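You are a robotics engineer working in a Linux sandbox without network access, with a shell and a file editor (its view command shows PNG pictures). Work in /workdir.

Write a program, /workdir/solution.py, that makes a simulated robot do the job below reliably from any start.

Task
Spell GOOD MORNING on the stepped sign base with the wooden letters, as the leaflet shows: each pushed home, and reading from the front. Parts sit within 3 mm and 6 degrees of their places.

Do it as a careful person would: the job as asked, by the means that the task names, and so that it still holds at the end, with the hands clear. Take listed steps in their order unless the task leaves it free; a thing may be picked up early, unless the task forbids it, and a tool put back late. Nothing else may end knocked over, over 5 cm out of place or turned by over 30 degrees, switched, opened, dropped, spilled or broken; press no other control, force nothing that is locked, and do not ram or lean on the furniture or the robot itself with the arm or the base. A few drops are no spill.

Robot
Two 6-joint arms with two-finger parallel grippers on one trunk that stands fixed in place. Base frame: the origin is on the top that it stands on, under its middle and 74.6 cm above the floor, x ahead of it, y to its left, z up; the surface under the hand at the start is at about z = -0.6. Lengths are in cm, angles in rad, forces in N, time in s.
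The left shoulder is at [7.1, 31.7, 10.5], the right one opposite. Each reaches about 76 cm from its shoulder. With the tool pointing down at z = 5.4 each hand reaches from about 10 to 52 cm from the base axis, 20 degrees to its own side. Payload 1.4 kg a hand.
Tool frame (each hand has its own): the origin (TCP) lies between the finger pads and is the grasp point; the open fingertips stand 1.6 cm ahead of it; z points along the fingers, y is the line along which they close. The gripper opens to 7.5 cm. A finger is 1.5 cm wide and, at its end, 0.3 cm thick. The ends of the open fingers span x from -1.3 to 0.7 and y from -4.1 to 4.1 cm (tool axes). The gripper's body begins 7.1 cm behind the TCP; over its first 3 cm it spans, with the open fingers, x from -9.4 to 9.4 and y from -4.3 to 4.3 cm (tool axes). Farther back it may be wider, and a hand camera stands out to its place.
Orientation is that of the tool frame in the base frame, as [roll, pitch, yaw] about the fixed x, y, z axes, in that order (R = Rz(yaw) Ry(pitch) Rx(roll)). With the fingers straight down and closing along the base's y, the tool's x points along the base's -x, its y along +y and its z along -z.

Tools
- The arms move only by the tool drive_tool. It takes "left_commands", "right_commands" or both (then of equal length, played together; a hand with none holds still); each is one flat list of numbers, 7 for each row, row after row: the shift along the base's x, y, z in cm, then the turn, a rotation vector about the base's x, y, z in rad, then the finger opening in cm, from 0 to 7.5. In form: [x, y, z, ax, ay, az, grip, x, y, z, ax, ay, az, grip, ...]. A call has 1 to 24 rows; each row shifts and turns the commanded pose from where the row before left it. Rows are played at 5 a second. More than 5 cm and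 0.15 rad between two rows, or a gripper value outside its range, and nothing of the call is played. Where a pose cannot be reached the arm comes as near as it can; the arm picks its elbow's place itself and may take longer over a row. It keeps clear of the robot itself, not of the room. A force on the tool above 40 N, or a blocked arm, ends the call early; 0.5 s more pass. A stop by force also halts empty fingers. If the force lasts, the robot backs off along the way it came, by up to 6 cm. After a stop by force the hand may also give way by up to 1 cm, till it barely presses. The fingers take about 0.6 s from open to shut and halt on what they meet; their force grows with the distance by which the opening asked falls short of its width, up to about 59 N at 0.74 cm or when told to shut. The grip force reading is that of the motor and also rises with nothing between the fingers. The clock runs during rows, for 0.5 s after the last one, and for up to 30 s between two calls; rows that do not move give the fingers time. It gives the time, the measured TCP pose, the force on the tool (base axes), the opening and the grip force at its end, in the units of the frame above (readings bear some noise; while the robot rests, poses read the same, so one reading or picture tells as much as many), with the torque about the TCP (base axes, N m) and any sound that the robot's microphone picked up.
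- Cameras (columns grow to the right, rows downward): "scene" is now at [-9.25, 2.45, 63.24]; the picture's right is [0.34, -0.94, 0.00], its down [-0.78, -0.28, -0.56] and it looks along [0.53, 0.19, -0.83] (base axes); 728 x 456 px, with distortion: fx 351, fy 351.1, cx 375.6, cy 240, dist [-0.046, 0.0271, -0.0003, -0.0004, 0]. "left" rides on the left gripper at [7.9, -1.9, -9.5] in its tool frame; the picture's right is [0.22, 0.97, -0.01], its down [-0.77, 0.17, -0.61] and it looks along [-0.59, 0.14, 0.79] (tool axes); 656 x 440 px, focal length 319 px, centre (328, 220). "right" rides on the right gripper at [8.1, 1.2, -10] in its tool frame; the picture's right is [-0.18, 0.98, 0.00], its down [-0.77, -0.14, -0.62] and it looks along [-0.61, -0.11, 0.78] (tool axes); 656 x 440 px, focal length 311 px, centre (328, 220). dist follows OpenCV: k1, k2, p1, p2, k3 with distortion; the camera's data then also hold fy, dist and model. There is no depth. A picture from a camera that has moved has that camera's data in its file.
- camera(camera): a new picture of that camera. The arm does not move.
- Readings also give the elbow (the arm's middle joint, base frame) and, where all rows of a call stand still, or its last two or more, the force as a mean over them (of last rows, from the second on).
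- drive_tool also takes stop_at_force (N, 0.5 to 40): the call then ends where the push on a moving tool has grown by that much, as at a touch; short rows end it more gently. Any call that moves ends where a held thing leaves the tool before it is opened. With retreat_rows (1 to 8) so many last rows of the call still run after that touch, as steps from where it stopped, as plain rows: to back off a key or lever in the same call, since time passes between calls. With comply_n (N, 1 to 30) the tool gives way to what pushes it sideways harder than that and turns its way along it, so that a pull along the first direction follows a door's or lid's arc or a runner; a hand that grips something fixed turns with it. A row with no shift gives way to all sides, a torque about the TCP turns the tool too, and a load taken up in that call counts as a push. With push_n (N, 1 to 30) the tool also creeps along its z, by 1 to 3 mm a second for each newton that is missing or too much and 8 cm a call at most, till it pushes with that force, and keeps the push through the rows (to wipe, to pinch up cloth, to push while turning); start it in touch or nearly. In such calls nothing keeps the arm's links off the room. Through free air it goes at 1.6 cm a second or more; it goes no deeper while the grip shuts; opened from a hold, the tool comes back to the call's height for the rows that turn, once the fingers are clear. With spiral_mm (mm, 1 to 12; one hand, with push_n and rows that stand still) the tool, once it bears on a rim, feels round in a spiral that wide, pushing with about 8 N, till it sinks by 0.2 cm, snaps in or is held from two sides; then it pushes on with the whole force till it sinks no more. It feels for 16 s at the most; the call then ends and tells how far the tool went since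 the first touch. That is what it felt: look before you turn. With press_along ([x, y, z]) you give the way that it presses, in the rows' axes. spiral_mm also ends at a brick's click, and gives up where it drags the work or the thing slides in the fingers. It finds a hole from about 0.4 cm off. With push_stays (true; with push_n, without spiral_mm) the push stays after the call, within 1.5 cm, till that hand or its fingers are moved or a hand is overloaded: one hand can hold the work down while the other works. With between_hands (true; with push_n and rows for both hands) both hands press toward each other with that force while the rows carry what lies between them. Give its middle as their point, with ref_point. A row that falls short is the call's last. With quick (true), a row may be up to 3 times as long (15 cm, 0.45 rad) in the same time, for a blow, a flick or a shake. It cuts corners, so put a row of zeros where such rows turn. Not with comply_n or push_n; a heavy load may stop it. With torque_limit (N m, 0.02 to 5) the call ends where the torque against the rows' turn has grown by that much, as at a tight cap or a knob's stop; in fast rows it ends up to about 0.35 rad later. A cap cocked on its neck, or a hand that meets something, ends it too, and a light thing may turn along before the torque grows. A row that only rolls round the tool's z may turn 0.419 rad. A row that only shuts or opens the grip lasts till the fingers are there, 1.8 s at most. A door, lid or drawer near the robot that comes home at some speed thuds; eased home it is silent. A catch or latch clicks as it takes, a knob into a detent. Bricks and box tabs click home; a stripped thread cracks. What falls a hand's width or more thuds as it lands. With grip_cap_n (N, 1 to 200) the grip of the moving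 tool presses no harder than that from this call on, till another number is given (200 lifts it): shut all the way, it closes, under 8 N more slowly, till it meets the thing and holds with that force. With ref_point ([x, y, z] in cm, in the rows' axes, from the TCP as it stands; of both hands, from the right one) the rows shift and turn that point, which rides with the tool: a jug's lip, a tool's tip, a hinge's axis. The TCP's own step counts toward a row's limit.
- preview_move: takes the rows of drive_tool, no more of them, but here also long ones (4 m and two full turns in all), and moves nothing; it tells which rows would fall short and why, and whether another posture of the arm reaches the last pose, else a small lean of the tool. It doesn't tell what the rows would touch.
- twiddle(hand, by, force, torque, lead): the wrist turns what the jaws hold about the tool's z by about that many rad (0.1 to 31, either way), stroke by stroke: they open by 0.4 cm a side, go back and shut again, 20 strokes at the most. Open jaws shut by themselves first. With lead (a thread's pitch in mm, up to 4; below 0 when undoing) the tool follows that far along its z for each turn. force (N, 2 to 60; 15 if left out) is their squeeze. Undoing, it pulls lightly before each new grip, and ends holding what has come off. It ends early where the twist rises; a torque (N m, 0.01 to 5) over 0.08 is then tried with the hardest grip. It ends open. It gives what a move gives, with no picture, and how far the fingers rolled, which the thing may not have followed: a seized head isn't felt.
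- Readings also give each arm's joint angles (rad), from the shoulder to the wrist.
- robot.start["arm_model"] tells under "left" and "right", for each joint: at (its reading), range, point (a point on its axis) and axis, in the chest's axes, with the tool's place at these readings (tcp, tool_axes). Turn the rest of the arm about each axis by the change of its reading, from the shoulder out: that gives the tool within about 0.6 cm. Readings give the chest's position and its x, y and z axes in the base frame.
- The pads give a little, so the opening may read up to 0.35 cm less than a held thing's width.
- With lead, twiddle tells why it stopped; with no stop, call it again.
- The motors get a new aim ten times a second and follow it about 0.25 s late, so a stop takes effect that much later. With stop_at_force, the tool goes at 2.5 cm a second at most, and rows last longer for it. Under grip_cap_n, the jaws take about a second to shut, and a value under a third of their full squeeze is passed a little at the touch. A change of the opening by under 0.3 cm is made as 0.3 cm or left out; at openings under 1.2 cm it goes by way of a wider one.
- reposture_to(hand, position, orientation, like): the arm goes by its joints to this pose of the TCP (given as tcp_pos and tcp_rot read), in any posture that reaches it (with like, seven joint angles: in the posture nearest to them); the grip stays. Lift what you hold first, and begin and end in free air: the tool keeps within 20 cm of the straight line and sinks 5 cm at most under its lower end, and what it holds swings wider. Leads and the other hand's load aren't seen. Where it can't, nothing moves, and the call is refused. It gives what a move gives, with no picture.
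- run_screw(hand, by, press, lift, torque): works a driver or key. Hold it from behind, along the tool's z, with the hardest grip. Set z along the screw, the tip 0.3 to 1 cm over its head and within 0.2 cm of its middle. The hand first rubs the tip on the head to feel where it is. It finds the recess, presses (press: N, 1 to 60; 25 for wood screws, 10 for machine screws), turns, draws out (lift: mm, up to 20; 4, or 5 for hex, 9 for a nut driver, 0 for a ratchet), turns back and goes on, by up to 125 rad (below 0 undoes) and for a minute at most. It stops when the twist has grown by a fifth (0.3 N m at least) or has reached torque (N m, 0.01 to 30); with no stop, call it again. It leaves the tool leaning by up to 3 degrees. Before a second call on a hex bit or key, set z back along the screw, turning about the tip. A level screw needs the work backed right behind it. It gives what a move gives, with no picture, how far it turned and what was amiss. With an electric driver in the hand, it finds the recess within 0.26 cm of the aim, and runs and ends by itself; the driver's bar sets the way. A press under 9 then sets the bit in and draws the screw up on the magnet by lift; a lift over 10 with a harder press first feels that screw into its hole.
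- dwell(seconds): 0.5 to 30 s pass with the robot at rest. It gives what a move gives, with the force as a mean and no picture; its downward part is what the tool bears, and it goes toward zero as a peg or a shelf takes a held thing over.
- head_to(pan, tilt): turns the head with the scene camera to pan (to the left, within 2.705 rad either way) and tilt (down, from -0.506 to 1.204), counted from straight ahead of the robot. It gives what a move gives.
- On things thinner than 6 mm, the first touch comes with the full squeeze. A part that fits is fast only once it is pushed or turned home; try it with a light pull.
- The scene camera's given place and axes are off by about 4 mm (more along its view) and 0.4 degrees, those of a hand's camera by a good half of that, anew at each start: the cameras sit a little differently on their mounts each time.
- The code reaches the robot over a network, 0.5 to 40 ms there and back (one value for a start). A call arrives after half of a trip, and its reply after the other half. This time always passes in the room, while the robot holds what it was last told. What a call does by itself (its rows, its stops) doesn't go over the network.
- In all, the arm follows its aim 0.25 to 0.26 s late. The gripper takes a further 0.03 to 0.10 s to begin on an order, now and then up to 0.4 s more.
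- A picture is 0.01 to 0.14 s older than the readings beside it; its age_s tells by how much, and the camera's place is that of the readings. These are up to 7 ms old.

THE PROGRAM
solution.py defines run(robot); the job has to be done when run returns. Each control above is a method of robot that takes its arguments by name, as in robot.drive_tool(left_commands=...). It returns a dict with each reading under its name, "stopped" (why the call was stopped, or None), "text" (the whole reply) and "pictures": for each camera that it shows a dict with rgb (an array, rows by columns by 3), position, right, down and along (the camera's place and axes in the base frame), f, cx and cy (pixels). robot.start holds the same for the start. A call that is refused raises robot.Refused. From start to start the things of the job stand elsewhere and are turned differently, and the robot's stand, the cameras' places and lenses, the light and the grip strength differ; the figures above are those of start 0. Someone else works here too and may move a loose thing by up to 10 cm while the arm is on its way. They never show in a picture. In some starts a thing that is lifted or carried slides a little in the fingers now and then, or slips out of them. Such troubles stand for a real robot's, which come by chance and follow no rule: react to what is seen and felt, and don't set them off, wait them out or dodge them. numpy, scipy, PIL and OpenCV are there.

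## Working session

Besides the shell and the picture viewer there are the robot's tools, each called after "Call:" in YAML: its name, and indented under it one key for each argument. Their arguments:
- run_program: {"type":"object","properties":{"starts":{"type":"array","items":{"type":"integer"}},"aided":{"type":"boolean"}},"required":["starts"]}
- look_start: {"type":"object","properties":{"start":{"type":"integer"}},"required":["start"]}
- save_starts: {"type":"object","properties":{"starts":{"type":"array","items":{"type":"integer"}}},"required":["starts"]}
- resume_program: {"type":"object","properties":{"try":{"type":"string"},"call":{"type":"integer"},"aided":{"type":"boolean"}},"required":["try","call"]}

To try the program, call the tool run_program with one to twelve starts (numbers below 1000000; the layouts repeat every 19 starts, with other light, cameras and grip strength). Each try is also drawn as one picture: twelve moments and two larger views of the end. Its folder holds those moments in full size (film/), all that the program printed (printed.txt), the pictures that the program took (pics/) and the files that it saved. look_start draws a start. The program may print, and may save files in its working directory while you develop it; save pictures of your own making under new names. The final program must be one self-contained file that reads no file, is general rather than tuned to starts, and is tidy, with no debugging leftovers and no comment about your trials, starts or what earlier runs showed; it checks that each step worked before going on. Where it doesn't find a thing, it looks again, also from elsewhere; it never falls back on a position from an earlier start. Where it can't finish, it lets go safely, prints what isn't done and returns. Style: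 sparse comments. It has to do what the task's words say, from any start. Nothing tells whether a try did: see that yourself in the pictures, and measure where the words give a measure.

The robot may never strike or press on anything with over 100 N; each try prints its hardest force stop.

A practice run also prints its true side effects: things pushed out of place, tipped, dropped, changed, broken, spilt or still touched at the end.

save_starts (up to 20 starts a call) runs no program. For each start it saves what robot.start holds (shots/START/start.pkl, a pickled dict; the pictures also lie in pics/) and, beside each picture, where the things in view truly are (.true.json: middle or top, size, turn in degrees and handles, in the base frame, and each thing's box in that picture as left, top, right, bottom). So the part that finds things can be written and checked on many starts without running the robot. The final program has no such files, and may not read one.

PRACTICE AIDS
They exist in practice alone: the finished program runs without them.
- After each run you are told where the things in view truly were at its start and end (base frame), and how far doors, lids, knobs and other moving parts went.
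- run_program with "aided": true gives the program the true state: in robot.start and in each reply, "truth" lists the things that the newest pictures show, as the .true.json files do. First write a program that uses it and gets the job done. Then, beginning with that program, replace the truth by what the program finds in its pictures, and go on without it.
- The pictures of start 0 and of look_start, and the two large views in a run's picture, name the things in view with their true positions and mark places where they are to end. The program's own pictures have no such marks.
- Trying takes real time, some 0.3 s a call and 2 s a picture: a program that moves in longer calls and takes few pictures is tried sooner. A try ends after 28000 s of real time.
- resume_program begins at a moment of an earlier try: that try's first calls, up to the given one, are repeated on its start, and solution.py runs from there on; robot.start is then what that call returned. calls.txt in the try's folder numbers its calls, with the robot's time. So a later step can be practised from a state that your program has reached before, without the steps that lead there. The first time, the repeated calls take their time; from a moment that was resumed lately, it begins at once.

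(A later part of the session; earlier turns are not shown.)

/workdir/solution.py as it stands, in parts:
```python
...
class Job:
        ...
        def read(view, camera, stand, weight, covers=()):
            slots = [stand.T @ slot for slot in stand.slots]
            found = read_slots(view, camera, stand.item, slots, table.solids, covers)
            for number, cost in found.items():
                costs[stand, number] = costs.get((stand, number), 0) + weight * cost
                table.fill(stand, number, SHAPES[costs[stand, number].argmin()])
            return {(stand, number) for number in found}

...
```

Call:
run_program:
  starts: [1007,2016,3024,4017,5027,6018,7026,8015,9023,10031]

```text
start 1007: the program ran to its end; ended at 495 s after 303 calls; force stops 0; side effects: none; picture: runs/021_start1007/film.png
truly, at the start (base frame, cm): wooden n letter middle [31.4, 39.5, 3.2], turned 92.0 degrees; wooden o letter middle [14.9, 38.8, 3.2], turned -85.0 degrees; wooden r letter middle [35.5, -22.2, 3.2], turned 99.0 degrees; wooden g letter middle [31.0, 50.7, 3.2], turned -95.0 degrees; wooden m letter middle [22.7, 50.4, 3.2], turned 92.0 degrees; wooden i letter middle [27.3, -22.6, 3.2], turned -87.0 degrees; wooden o letter middle [27.1, -17.0, 3.2], turned 93.0 degrees; wooden d letter middle [43.8, -21.9, 3.2], turned -87.0 degrees; wooden o letter middle [14.5, 50.1, 3.2], turned -89.0 degrees; wooden n letter middle [43.6, -16.2, 3.2], turned -85.0 degrees; wooden g letter middle [44.1, -27.5, 3.2], turned -94.0 degrees; letter block middle [35.6, -22.2, 0.3], turned -87.0 degrees; wooden v letter middle [35.3, -16.6, 3.2], turned -87.0 degrees; wooden e letter middle [23.0, 44.8, 3.2], turned -88.0 degrees; letter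 block middle [23.0, 44.8, 0.3], turned -88.0 degrees; wooden a letter middle [31.2, 45.1, 3.2], turned -88.0 degrees
truly, at the end (base frame, cm): wooden n letter middle [31.7, 13.1, 3.8], turned -93.0 degrees; wooden o letter middle [37.1, 15.3, 8.1], turned 87.0 degrees; wooden r letter middle [32.0, 18.2, 3.8], turned -93.0 degrees; wooden g letter middle [37.4, 20.4, 8.1], turned -93.0 degrees; wooden m letter middle [32.6, 28.3, 3.8], turned 87.0 degrees; wooden i letter middle [31.4, 8.1, 3.8], turned -93.0 degrees; wooden o letter middle [32.3, 23.2, 3.8], turned 87.0 degrees; wooden d letter middle [36.5, 5.3, 8.1], turned -93.0 degrees; wooden o letter middle [36.8, 10.3, 8.1], turned 86.0 degrees; wooden n letter middle [31.1, 3.0, 3.8], turned -94.0 degrees; wooden g letter middle [30.8, -2.0, 3.8], turned -94.0 degrees; wooden e letter middle [23.0, 44.8, 3.2], turned -88.0 degrees; letter block middle [23.0, 44.8, 0.3], turned -88.0 degrees

start 2016: the program ran to its end; ended at 501 s after 313 calls; force stops 0; side effects: none; picture: runs/021_start2016/film.png
truly, at the start (base frame, cm): wooden n letter middle [17.3, 48.4, 3.5], turned -99.0 degrees; wooden o letter middle [32.7, 44.0, 3.5], turned -104.0 degrees; wooden r letter middle [32.2, -18.7, 3.5], turned -56.0 degrees; wooden m letter middle [28.0, 56.7, 3.5], turned -112.0 degrees; wooden i letter middle [39.3, -15.1, 3.5], turned 116.0 degrees; wooden o letter middle [20.3, 58.9, 3.5], turned 70.0 degrees; wooden d letter middle [29.8, -13.8, 3.5], turned 111.0 degrees; wooden o letter middle [48.9, -16.5, 3.5], turned -64.0 degrees; wooden n letter middle [46.5, -11.6, 3.5], turned -64.0 degrees; wooden g letter middle [44.1, -6.7, 3.5], turned -64.0 degrees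; stepped sign base middle [35.8, 18.5, 3.0], turned -108.0 degrees; letter block middle [39.3, -15.1, 0.7], turned -64.0 degrees; wooden v letter middle [36.9, -10.3, 3.5], turned -64.0 degrees; wooden a letter middle [34.2, 49.3, 3.5], turned -106.0 degrees; wooden e letter middle [26.5, 51.5, 3.5], turned -106.0 degrees; letter block middle [26.5, 51.5, 0.7], turned -106.0 degrees
truly, at the end (base frame, cm): wooden n letter middle [33.5, 19.3, 4.0], turned -109.0 degrees; wooden o letter middle [37.5, 15.3, 8.2], turned 71.0 degrees; wooden r letter middle [35.0, 23.9, 4.0], turned -109.0 degrees; wooden g letter middle [40.6, 24.6, 8.2], turned -108.0 degrees; wooden m letter middle [38.1, 33.1, 4.0], turned -108.0 degrees; wooden i letter middle [31.9, 14.6, 4.0], turned 71.0 degrees; wooden o letter middle [36.6, 28.5, 4.0], turned -108.0 degrees; wooden d letter middle [36.0, 10.7, 8.2], turned -109.0 degrees; wooden o letter middle [39.1, 20.0, 8.2], turned 72.0 degrees; wooden n letter middle [30.5, 10.0, 4.0], turned -109.0 degrees; wooden g letter middle [28.9, 5.4, 4.0], turned -109.0 degrees; wooden e letter middle [26.5, 51.5, 3.5], turned -106.0 degrees; letter block middle [26.5, 51.5, 0.7], turned -106.0 degrees

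start 3024: the program ran to its end; ended at 540 s after 348 calls; force stops 0; side effects: none; picture: runs/021_start3024/film.png
truly, at the start (base frame, cm): wooden n letter middle [32.2, -41.3, 3.0], turned 105.0 degrees; wooden o letter middle [30.2, 9.7, 3.0], turned 103.0 degrees; wooden r letter middle [46.2, 12.8, 3.0], turned 94.0 degrees; wooden g letter middle [16.1, -43.9, 3.0], turned -82.0 degrees; wooden m letter middle [33.1, -46.8, 3.0], turned -82.0 degrees; wooden i letter middle [28.1, 20.6, 3.0], turned 102.0 degrees; wooden o letter middle [44.1, 23.7, 3.0], turned -78.0 degrees; wooden d letter middle [25.0, -48.1, 3.0], turned 93.0 degrees; wooden o letter middle [36.1, 22.1, 3.0], turned -85.0 degrees; wooden n letter middle [33.9, -52.3, 3.0], turned 105.0 degrees; wooden g letter middle [17.0, -49.4, 3.0], turned -81.0 degrees; wooden v letter middle [24.1, -42.6, 3.0], turned -81.0 degrees; letter block middle [25.0, -48.1, 0.1], turned -81.0 degrees; wooden a letter middle [45.1, 18.2, 3.0], turned -79.0 degrees; wooden e letter middle [37.1, 16.7, 3.0], turned -79.0 degrees; letter block middle [37.1, 16.7, 0.1], turned -79.0 degrees
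truly, at the end (base frame, cm): wooden n letter middle [35.2, -25.1, 3.6], turned -89.0 degrees; wooden o letter middle [40.3, -12.6, 7.8], turned 90.0 degrees; wooden r letter middle [35.0, -10.2, 3.6], turned -89.0 degrees; wooden g letter middle [35.3, -30.1, 3.6], turned -90.0 degrees; wooden m letter middle [35.0, -0.2, 3.6], turned 90.0 degrees; wooden i letter middle [35.2, -20.2, 3.6], turned 90.0 degrees; wooden o letter middle [35.0, -5.2, 3.6], turned -89.0 degrees; wooden d letter middle [40.4, -22.5, 7.8], turned -90.0 degrees; wooden o letter middle [40.3, -17.6, 7.8], turned 90.0 degrees; wooden n letter middle [35.1, -15.1, 3.6], turned -90.0 degrees; wooden g letter middle [40.1, -7.6, 7.8], turned -90.0 degrees; letter block middle [25.0, -48.1, 0.1], turned -81.0 degrees; wooden v letter middle [24.1, -42.6, 3.0], turned -81.0 degrees
a stand does not seem to be where it was

start 4017: the program ran to its end; ended at 518 s after 327 calls; force stops 0; side effects: none; picture: runs/021_start4017/film.png
truly, at the start (base frame, cm): wooden n letter middle [28.4, -39.6, 2.9], turned 44.0 degrees; wooden r letter middle [23.6, 32.4, 2.9], turned -86.0 degrees; wooden g letter middle [39.5, 33.6, 2.9], turned -86.0 degrees; wooden m letter middle [21.2, -24.4, 2.9], turned -138.0 degrees; wooden i letter middle [30.8, 43.8, 2.9], turned -86.0 degrees; wooden o letter middle [36.2, -32.0, 2.9], turned -133.0 degrees; wooden d letter middle [38.7, 44.4, 2.9], turned 94.0 degrees; wooden o letter middle [32.3, -35.8, 2.9], turned -136.0 degrees; wooden n letter middle [25.1, -20.6, 2.9], turned -129.0 degrees; wooden g letter middle [26.8, -30.1, 2.9], turned -136.0 degrees; wooden a letter middle [39.1, 39.0, 2.9], turned -86.0 degrees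; wooden e letter middle [31.2, 38.4, 2.9], turned -86.0 degrees; wooden v letter middle [30.6, -26.3, 2.9], turned -136.0 degrees; letter block middle [31.2, 38.4, 0.1], turned -86.0 degrees; letter block middle [26.8, -30.1, 0.1], turned -136.0 degrees; stepped sign base middle [31.7, 3.9, 2.4], turned -90.0 degrees
truly, at the end (base frame, cm): wooden n letter middle [29.3, 3.9, 3.5], turned -90.0 degrees; wooden o letter middle [29.2, 13.6, 3.4], turned -89.0 degrees; wooden r letter middle [29.2, 8.7, 3.5], turned -89.0 degrees; wooden g letter middle [34.2, 11.2, 7.6], turned -89.0 degrees; wooden m letter middle [29.2, 18.5, 3.5], turned -89.0 degrees; wooden i letter middle [29.3, -1.0, 3.5], turned 91.0 degrees; wooden o letter middle [34.3, 1.5, 7.6], turned -89.0 degrees; wooden d letter middle [34.4, -3.4, 7.6], turned -88.0 degrees; wooden o letter middle [34.3, 6.4, 7.6], turned -90.0 degrees; wooden n letter middle [29.4, -5.8, 3.5], turned -90.0 degrees; wooden g letter middle [29.4, -10.7, 3.4], turned -90.0 degrees

start 5027: the program ran to its end; ended at 590 s after 366 calls; force stops 0; side effects: none; picture: runs/021_start5027/film.png
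truly, at the start (base frame, cm): wooden n letter middle [41.0, -23.0, 3.6], turned 83.0 degrees; wooden r letter middle [55.1, -36.0, 3.6], turned 75.0 degrees; wooden g letter middle [40.2, -28.3, 3.6], turned -97.0 degrees; wooden m letter middle [33.8, 43.2, 3.6], turned 81.0 degrees; wooden i letter middle [24.2, 33.8, 3.6], turned -101.0 degrees; wooden o letter middle [39.8, 31.2, 3.6], turned -91.0 degrees; wooden d letter middle [41.6, 41.9, 3.6], turned 79.0 degrees; wooden o letter middle [56.7, -25.3, 3.6], turned 90.0 degrees; wooden n letter middle [48.0, -29.5, 3.6], turned -98.0 degrees; wooden g letter middle [55.9, -30.6, 3.6], turned 82.0 degrees; wooden a letter middle [40.7, 36.5, 3.6], turned -99.0 degrees; wooden e letter middle [32.9, 37.8, 3.6], turned -99.0 degrees; letter block middle [32.9, 37.8, 0.8], turned -99.0 degrees; stepped sign base middle [38.3, 4.7, 3.1], turned -110.0 degrees; leaflet middle [64.6, 11.6, 13.1], turned -87.0 degrees; letter block middle [48.0, -29.5, 0.8], turned -98.0 degrees
truly, at the end (base frame, cm): wooden n letter middle [36.1, 5.5, 4.2], turned -110.0 degrees; wooden o letter middle [41.6, 6.1, 8.3], turned -110.0 degrees; wooden r letter middle [37.7, 10.0, 4.2], turned -110.0 degrees; wooden g letter middle [31.1, -8.2, 4.2], turned -110.0 degrees; wooden m letter middle [41.0, 19.2, 4.2], turned 70.0 degrees; wooden i letter middle [34.5, 1.0, 4.2], turned 70.0 degrees; wooden o letter middle [39.3, 14.6, 4.2], turned -110.0 degrees; wooden d letter middle [38.4, -3.0, 8.3], turned -109.0 degrees; wooden o letter middle [40.0, 1.5, 8.3], turned 70.0 degrees; wooden n letter middle [32.8, -3.6, 4.2], turned -110.0 degrees; wooden g letter middle [43.3, 10.7, 8.3], turned -110.0 degrees

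start 6018: the program ran to its end; ended at 671 s after 438 calls; force stops 0; side effects: none; picture: runs/021_start6018/film.png
truly, at the start (base frame, cm): wooden n letter middle [37.6, 19.3, 3.8], turned 101.0 degrees; wooden o letter middle [36.4, -48.4, 3.8], turned -92.0 degrees; wooden r letter middle [44.4, -54.5, 3.8], turned -92.0 degrees; wooden g letter middle [26.2, 27.4, 3.8], turned 108.0 degrees; wooden m letter middle [34.1, 30.0, 3.8], turned 108.0 degrees; wooden i letter middle [28.4, -42.4, 3.8], turned 87.0 degrees; wooden o letter middle [21.9, 14.1, 3.8], turned -72.0 degrees; wooden d letter middle [44.7, -48.8, 3.8], turned 87.0 degrees; wooden o letter middle [44.9, -43.2, 3.8], turned 87.0 degrees; wooden n letter middle [18.4, 24.8, 3.8], turned -72.0 degrees; wooden g letter middle [28.1, -48.1, 3.8], turned -93.0 degrees; wooden a letter middle [35.9, 24.6, 3.8], turned -72.0 degrees; wooden e letter middle [28.0, 22.0, 3.8], turned -72.0 degrees; letter block middle [28.0, 22.0, 0.9], turned -72.0 degrees; letter block middle [36.4, -48.4, 0.9], turned -93.0 degrees; wooden v letter middle [36.7, -42.8, 3.8], turned -93.0 degrees
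truly, at the end (base frame, cm): wooden n letter middle [32.4, -17.5, 4.4], turned -97.0 degrees; wooden o letter middle [38.4, -10.5, 8.7], turned 83.0 degrees; wooden r letter middle [34.1, -2.4, 4.4], turned -97.0 degrees; wooden g letter middle [39.5, -0.4, 8.7], turned -96.0 degrees; wooden m letter middle [35.1, 7.6, 4.4], turned 84.0 degrees; wooden i letter middle [32.9, -12.5, 4.4], turned -96.0 degrees; wooden o letter middle [34.6, 2.6, 4.4], turned -96.0 degrees; wooden d letter middle [37.8, -15.6, 8.7], turned -97.0 degrees; wooden o letter middle [39.0, -5.5, 8.7], turned -97.0 degrees; wooden n letter middle [33.4, -7.4, 4.4], turned -97.0 degrees; wooden g letter middle [31.8, -22.5, 4.4], turned -97.0 degrees

start 7026: the program ran to its end; ended at 481 s after 309 calls; force stops 0; side effects: none; picture: runs/021_start7026/film.png
truly, at the start (base frame, cm): wooden n letter middle [31.4, -8.2, 3.6], turned 85.0 degrees; wooden o letter middle [14.8, -6.1, 3.6], turned -95.0 degrees; wooden r letter middle [30.1, -19.6, 3.6], turned 85.0 degrees; wooden g letter middle [36.8, 57.6, 3.6], turned -103.0 degrees; wooden m letter middle [30.8, -13.9, 3.6], turned -95.0 degrees; wooden i letter middle [17.1, 52.5, 3.6], turned -111.0 degrees; wooden o letter middle [14.1, -11.8, 3.6], turned 77.0 degrees; wooden d letter middle [28.9, 60.4, 3.6], turned 69.0 degrees; wooden o letter middle [21.0, 63.3, 3.6], turned 69.0 degrees; wooden n letter middle [33.0, 46.8, 3.6], turned -111.0 degrees; wooden g letter middle [22.4, -12.8, 3.6], turned 83.0 degrees; stepped sign base middle [35.7, 22.2, 3.1], turned -108.0 degrees; leaflet middle [58.9, 17.4, 12.9], turned -93.0 degrees; wooden a letter middle [34.9, 52.2, 3.6], turned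 -110.0 degrees; letter block middle [22.4, -12.8, 0.6], turned -97.0 degrees; wooden v letter middle [23.1, -7.2, 3.6], turned -97.0 degrees
truly, at the end (base frame, cm): wooden n letter middle [30.2, 13.2, 4.2], turned -108.0 degrees; wooden o letter middle [37.5, 18.9, 8.5], turned -108.0 degrees; wooden r letter middle [34.8, 27.9, 4.2], turned -107.0 degrees; wooden g letter middle [28.6, 8.3, 4.2], turned -108.0 degrees; wooden m letter middle [38.0, 37.6, 4.2], turned 72.0 degrees; wooden i letter middle [31.7, 18.1, 4.2], turned 72.0 degrees; wooden o letter middle [36.4, 32.7, 4.2], turned -108.0 degrees; wooden d letter middle [35.9, 14.0, 8.5], turned -107.0 degrees; wooden o letter middle [39.1, 23.8, 8.5], turned -108.0 degrees; wooden n letter middle [33.2, 22.9, 4.2], turned -108.0 degrees; wooden g letter middle [40.7, 28.6, 8.5], turned -108.0 degrees; wooden e letter middle [27.0, 55.1, 3.6], turned -110.0 degrees

start 8015: the program ran to its end; ended at 599 s after 354 calls; force stops 0; side effects: none; picture: runs/021_start8015/film.png
truly, at the start (base frame, cm): wooden n letter middle [42.5, -14.4, 3.8], turned -98.0 degrees; wooden o letter middle [41.2, -25.8, 3.8], turned -98.0 degrees; wooden r letter middle [33.5, -19.1, 3.8], turned -98.0 degrees; wooden g letter middle [46.3, 49.4, 3.8], turned -77.0 degrees; wooden m letter middle [41.8, -20.1, 3.8], turned 82.0 degrees; wooden i letter middle [27.4, 57.0, 3.8], turned 104.0 degrees; wooden o letter middle [25.1, -18.2, 3.8], turned 85.0 degrees; wooden d letter middle [29.8, 45.8, 3.8], turned -76.0 degrees; wooden o letter middle [25.7, -12.5, 3.8], turned -96.0 degrees; wooden n letter middle [43.8, 60.6, 3.8], turned -77.0 degrees; wooden g letter middle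 [35.6, 58.8, 3.8], turned 107.0 degrees; letter block middle [33.5, -19.1, 0.9], turned -96.0 degrees; wooden e letter middle [36.8, 53.2, 3.8], turned -77.0 degrees; letter block middle [36.8, 53.2, 0.9], turned -77.0 degrees; wooden v letter middle [34.1, -13.4, 3.8], turned -96.0 degrees; wooden a letter middle [45.0, 55.0, 3.8], turned -77.0 degrees
truly, at the end (base frame, cm): wooden n letter middle [32.6, 5.9, 4.4], turned -91.0 degrees; wooden o letter middle [38.0, 18.6, 8.8], turned 90.0 degrees; wooden r letter middle [32.7, 21.3, 4.4], turned -90.0 degrees; wooden g letter middle [38.0, 23.8, 8.8], turned -90.0 degrees; wooden m letter middle [32.8, 31.6, 4.4], turned -90.0 degrees; wooden i letter middle [32.6, 11.0, 4.4], turned -91.0 degrees; wooden o letter middle [32.8, 26.4, 4.4], turned 90.0 degrees; wooden d letter middle [37.9, 8.4, 8.8], turned -91.0 degrees; wooden o letter middle [37.9, 13.5, 8.8], turned -91.0 degrees; wooden n letter middle [32.7, 16.1, 4.4], turned -91.0 degrees; wooden g letter middle [32.4, 0.7, 4.4], turned -90.0 degrees

start 9023: the program ran to its end; ended at 512 s after 322 calls; force stops 0; side effects: none; picture: runs/021_start9023/film.png
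truly, at the start (base frame, cm): wooden n letter middle [19.0, -8.7, 2.9], turned -94.0 degrees; wooden o letter middle [30.9, 42.0, 2.9], turned 90.0 degrees; wooden r letter middle [35.0, -15.7, 2.9], turned 85.0 degrees; wooden g letter middle [35.5, -10.1, 2.9], turned -94.0 degrees; wooden m letter middle [18.5, -14.3, 2.9], turned -102.0 degrees; wooden i letter middle [47.5, 53.4, 2.9], turned -90.0 degrees; wooden o letter middle [30.9, 53.3, 2.9], turned -90.0 degrees; wooden d letter middle [26.8, -15.0, 2.9], turned 82.0 degrees; wooden o letter middle [47.6, 42.1, 2.9], turned 90.0 degrees; wooden n letter middle [39.2, 53.4, 2.9], turned -90.0 degrees; wooden g letter middle [34.6, -21.4, 2.9], turned 85.0 degrees; wooden e letter middle [39.2, 47.7, 2.9], turned -90.0 degrees; letter block middle [39.2, 47.7, 0.0], turned -90.0 degrees; letter block middle [26.8, -15.0, 0.0], turned -95.0 degrees; wooden v letter middle [27.2, -9.4, 2.9], turned -95.0 degrees; wooden a letter middle [47.5, 47.8, 2.9], turned -90.0 degrees
truly, at the end (base frame, cm): wooden n letter middle [29.7, 5.4, 3.5], turned -95.0 degrees; wooden o letter middle [35.9, 17.6, 7.8], turned -93.0 degrees; wooden r letter middle [30.8, 20.6, 3.5], turned -94.0 degrees; wooden g letter middle [36.3, 22.7, 7.8], turned -94.0 degrees; wooden m letter middle [31.7, 30.7, 3.5], turned -94.0 degrees; wooden i letter middle [30.0, 10.5, 3.5], turned 85.0 degrees; wooden o letter middle [35.5, 12.5, 7.8], turned 86.0 degrees; wooden d letter middle [35.1, 7.5, 7.8], turned -95.0 degrees; wooden o letter middle [31.3, 25.7, 3.5], turned 84.0 degrees; wooden n letter middle [30.4, 15.6, 3.5], turned -94.0 degrees; wooden g letter middle [29.2, 0.3, 3.5], turned -95.0 degrees

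start 10031: the program ran to its end; ended at 441 s after 286 calls; force stops 0; side effects: none; picture: runs/021_start10031/film.png
truly, at the start (base frame, cm): wooden n letter middle [39.5, -17.4, 3.0], turned 119.0 degrees; wooden o letter middle [36.9, -12.7, 3.0], turned 119.0 degrees; wooden r letter middle [34.7, 45.4, 3.0], turned 67.0 degrees; wooden g letter middle [34.3, -8.0, 3.0], turned 119.0 degrees; wooden i letter middle [30.7, 58.0, 3.0], turned 71.0 degrees; wooden o letter middle [23.1, -20.4, 3.0], turned 114.0 degrees; wooden d letter middle [23.2, 60.5, 3.0], turned -103.0 degrees; wooden o letter middle [20.5, -15.7, 3.0], turned -61.0 degrees; wooden n letter middle [19.8, 50.3, 3.0], turned 79.0 degrees; wooden g letter middle [30.0, -16.6, 3.0], turned -61.0 degrees; stepped sign base middle [36.9, 16.2, 2.6], turned -99.0 degrees; letter block middle [30.0, -16.6, 0.3], turned -61.0 degrees; wooden v letter middle [27.4, -11.9, 3.0], turned -61.0 degrees; leaflet middle [61.9, 15.0, 12.6], turned -91.0 degrees; wooden e letter middle [29.0, 52.9, 3.0], turned -109.0 degrees; letter block middle [29.0, 52.9, 0.3], turned -109.0 degrees
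truly, at the end (base frame, cm): wooden n letter middle [33.1, 7.1, 3.6], turned -99.0 degrees; wooden o letter middle [39.1, 13.5, 7.7], turned 81.0 degrees; wooden r letter middle [35.3, 21.3, 3.6], turned -98.0 degrees; wooden g letter middle [40.6, 22.9, 7.7], turned -99.0 degrees; wooden m letter middle [36.8, 30.8, 3.6], turned 81.0 degrees; wooden i letter middle [33.8, 11.8, 3.6], turned -99.0 degrees; wooden o letter middle [36.1, 26.1, 3.6], turned 81.0 degrees; wooden d letter middle [38.4, 8.7, 7.7], turned -98.0 degrees; wooden o letter middle [39.9, 18.2, 7.7], turned -98.0 degrees; wooden n letter middle [34.6, 16.6, 3.6], turned -98.0 degrees; wooden g letter middle [32.3, 2.3, 3.6], turned -99.0 degrees; wooden e letter middle [29.0, 52.9, 3.0], turned -109.0 degrees; letter block middle [29.0, 52.9, 0.3], turned -109.0 degrees
```

```bash
cd /workdir && wc -l solution.py && python -c "import ast;ast.parse(open('solution.py').read());print('ok')" && grep -nE "open\(|imwrite|pickle|truth|np\.load|np\.save|imread" solution.py; ls runs | tail -12; ls runs/021_start6018; for d in runs/021_*; do echo "== $d"; cat $d/printed.txt | tail -5; done
```

```text
1706 solution.py
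ok
020_start86
020_start88
021_start10031
021_start1007
021_start2016
021_start3024
021_start4017
021_start5027
021_start6018
021_start7026
021_start8015
021_start9023
calls.txt
film
film.png
pics
printed.txt
solution.py
== runs/021_start10031
== runs/021_start1007
== runs/021_start2016
== runs/021_start3024
a stand does not seem to be where it was
== runs/021_start4017
== runs/021_start5027
== runs/021_start6018
== runs/021_start7026
== runs/021_start8015
== runs/021_start9023
```

View /workdir/runs/021_start6018/film.png

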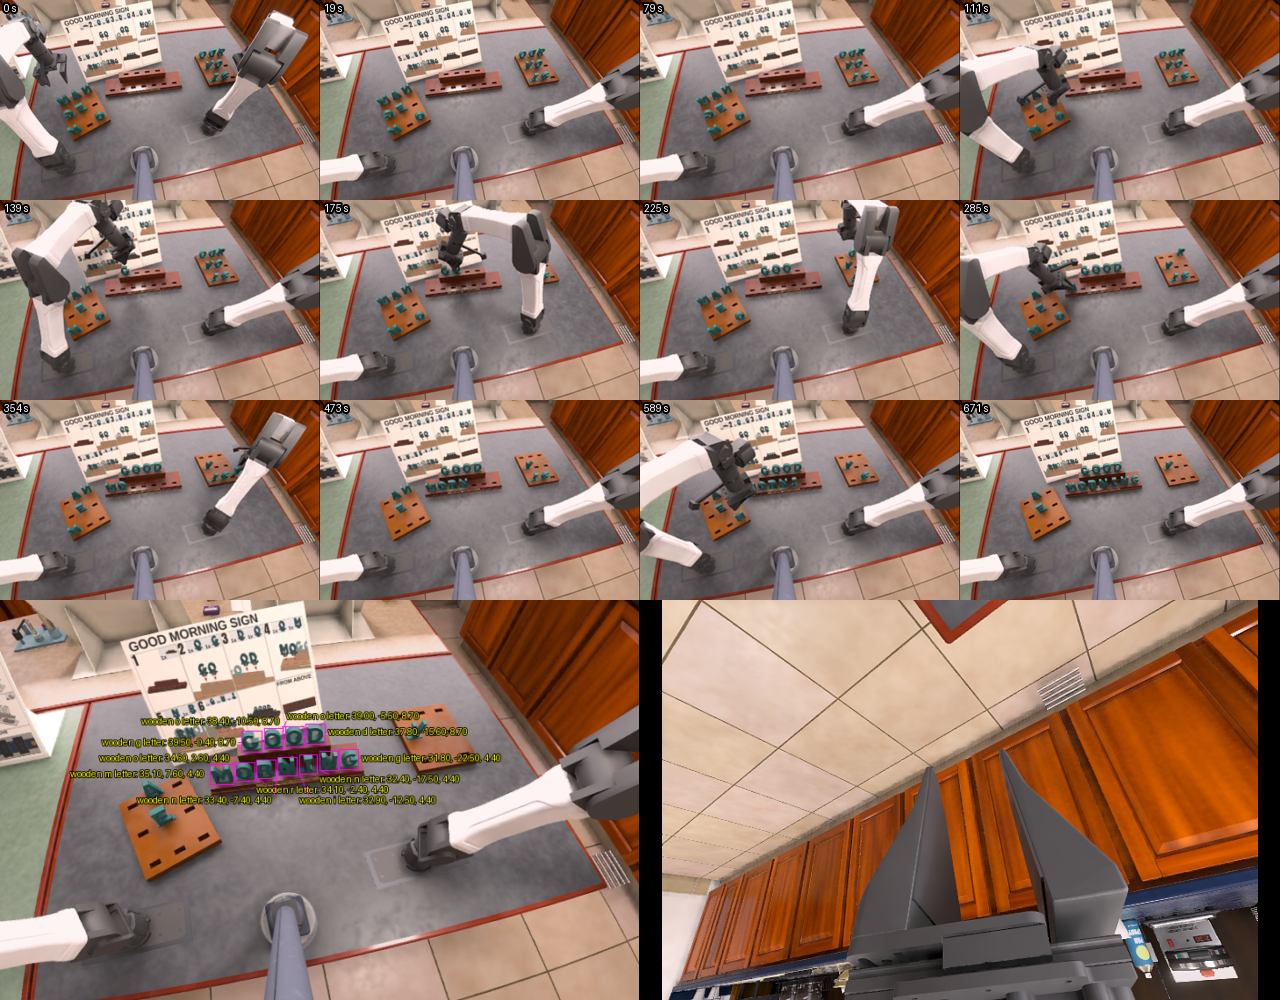

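```bash
cd /workdir && cmp solution.py runs/021_start6018/solution.py && echo "same file as tried"
```

```text
same file as tried
```

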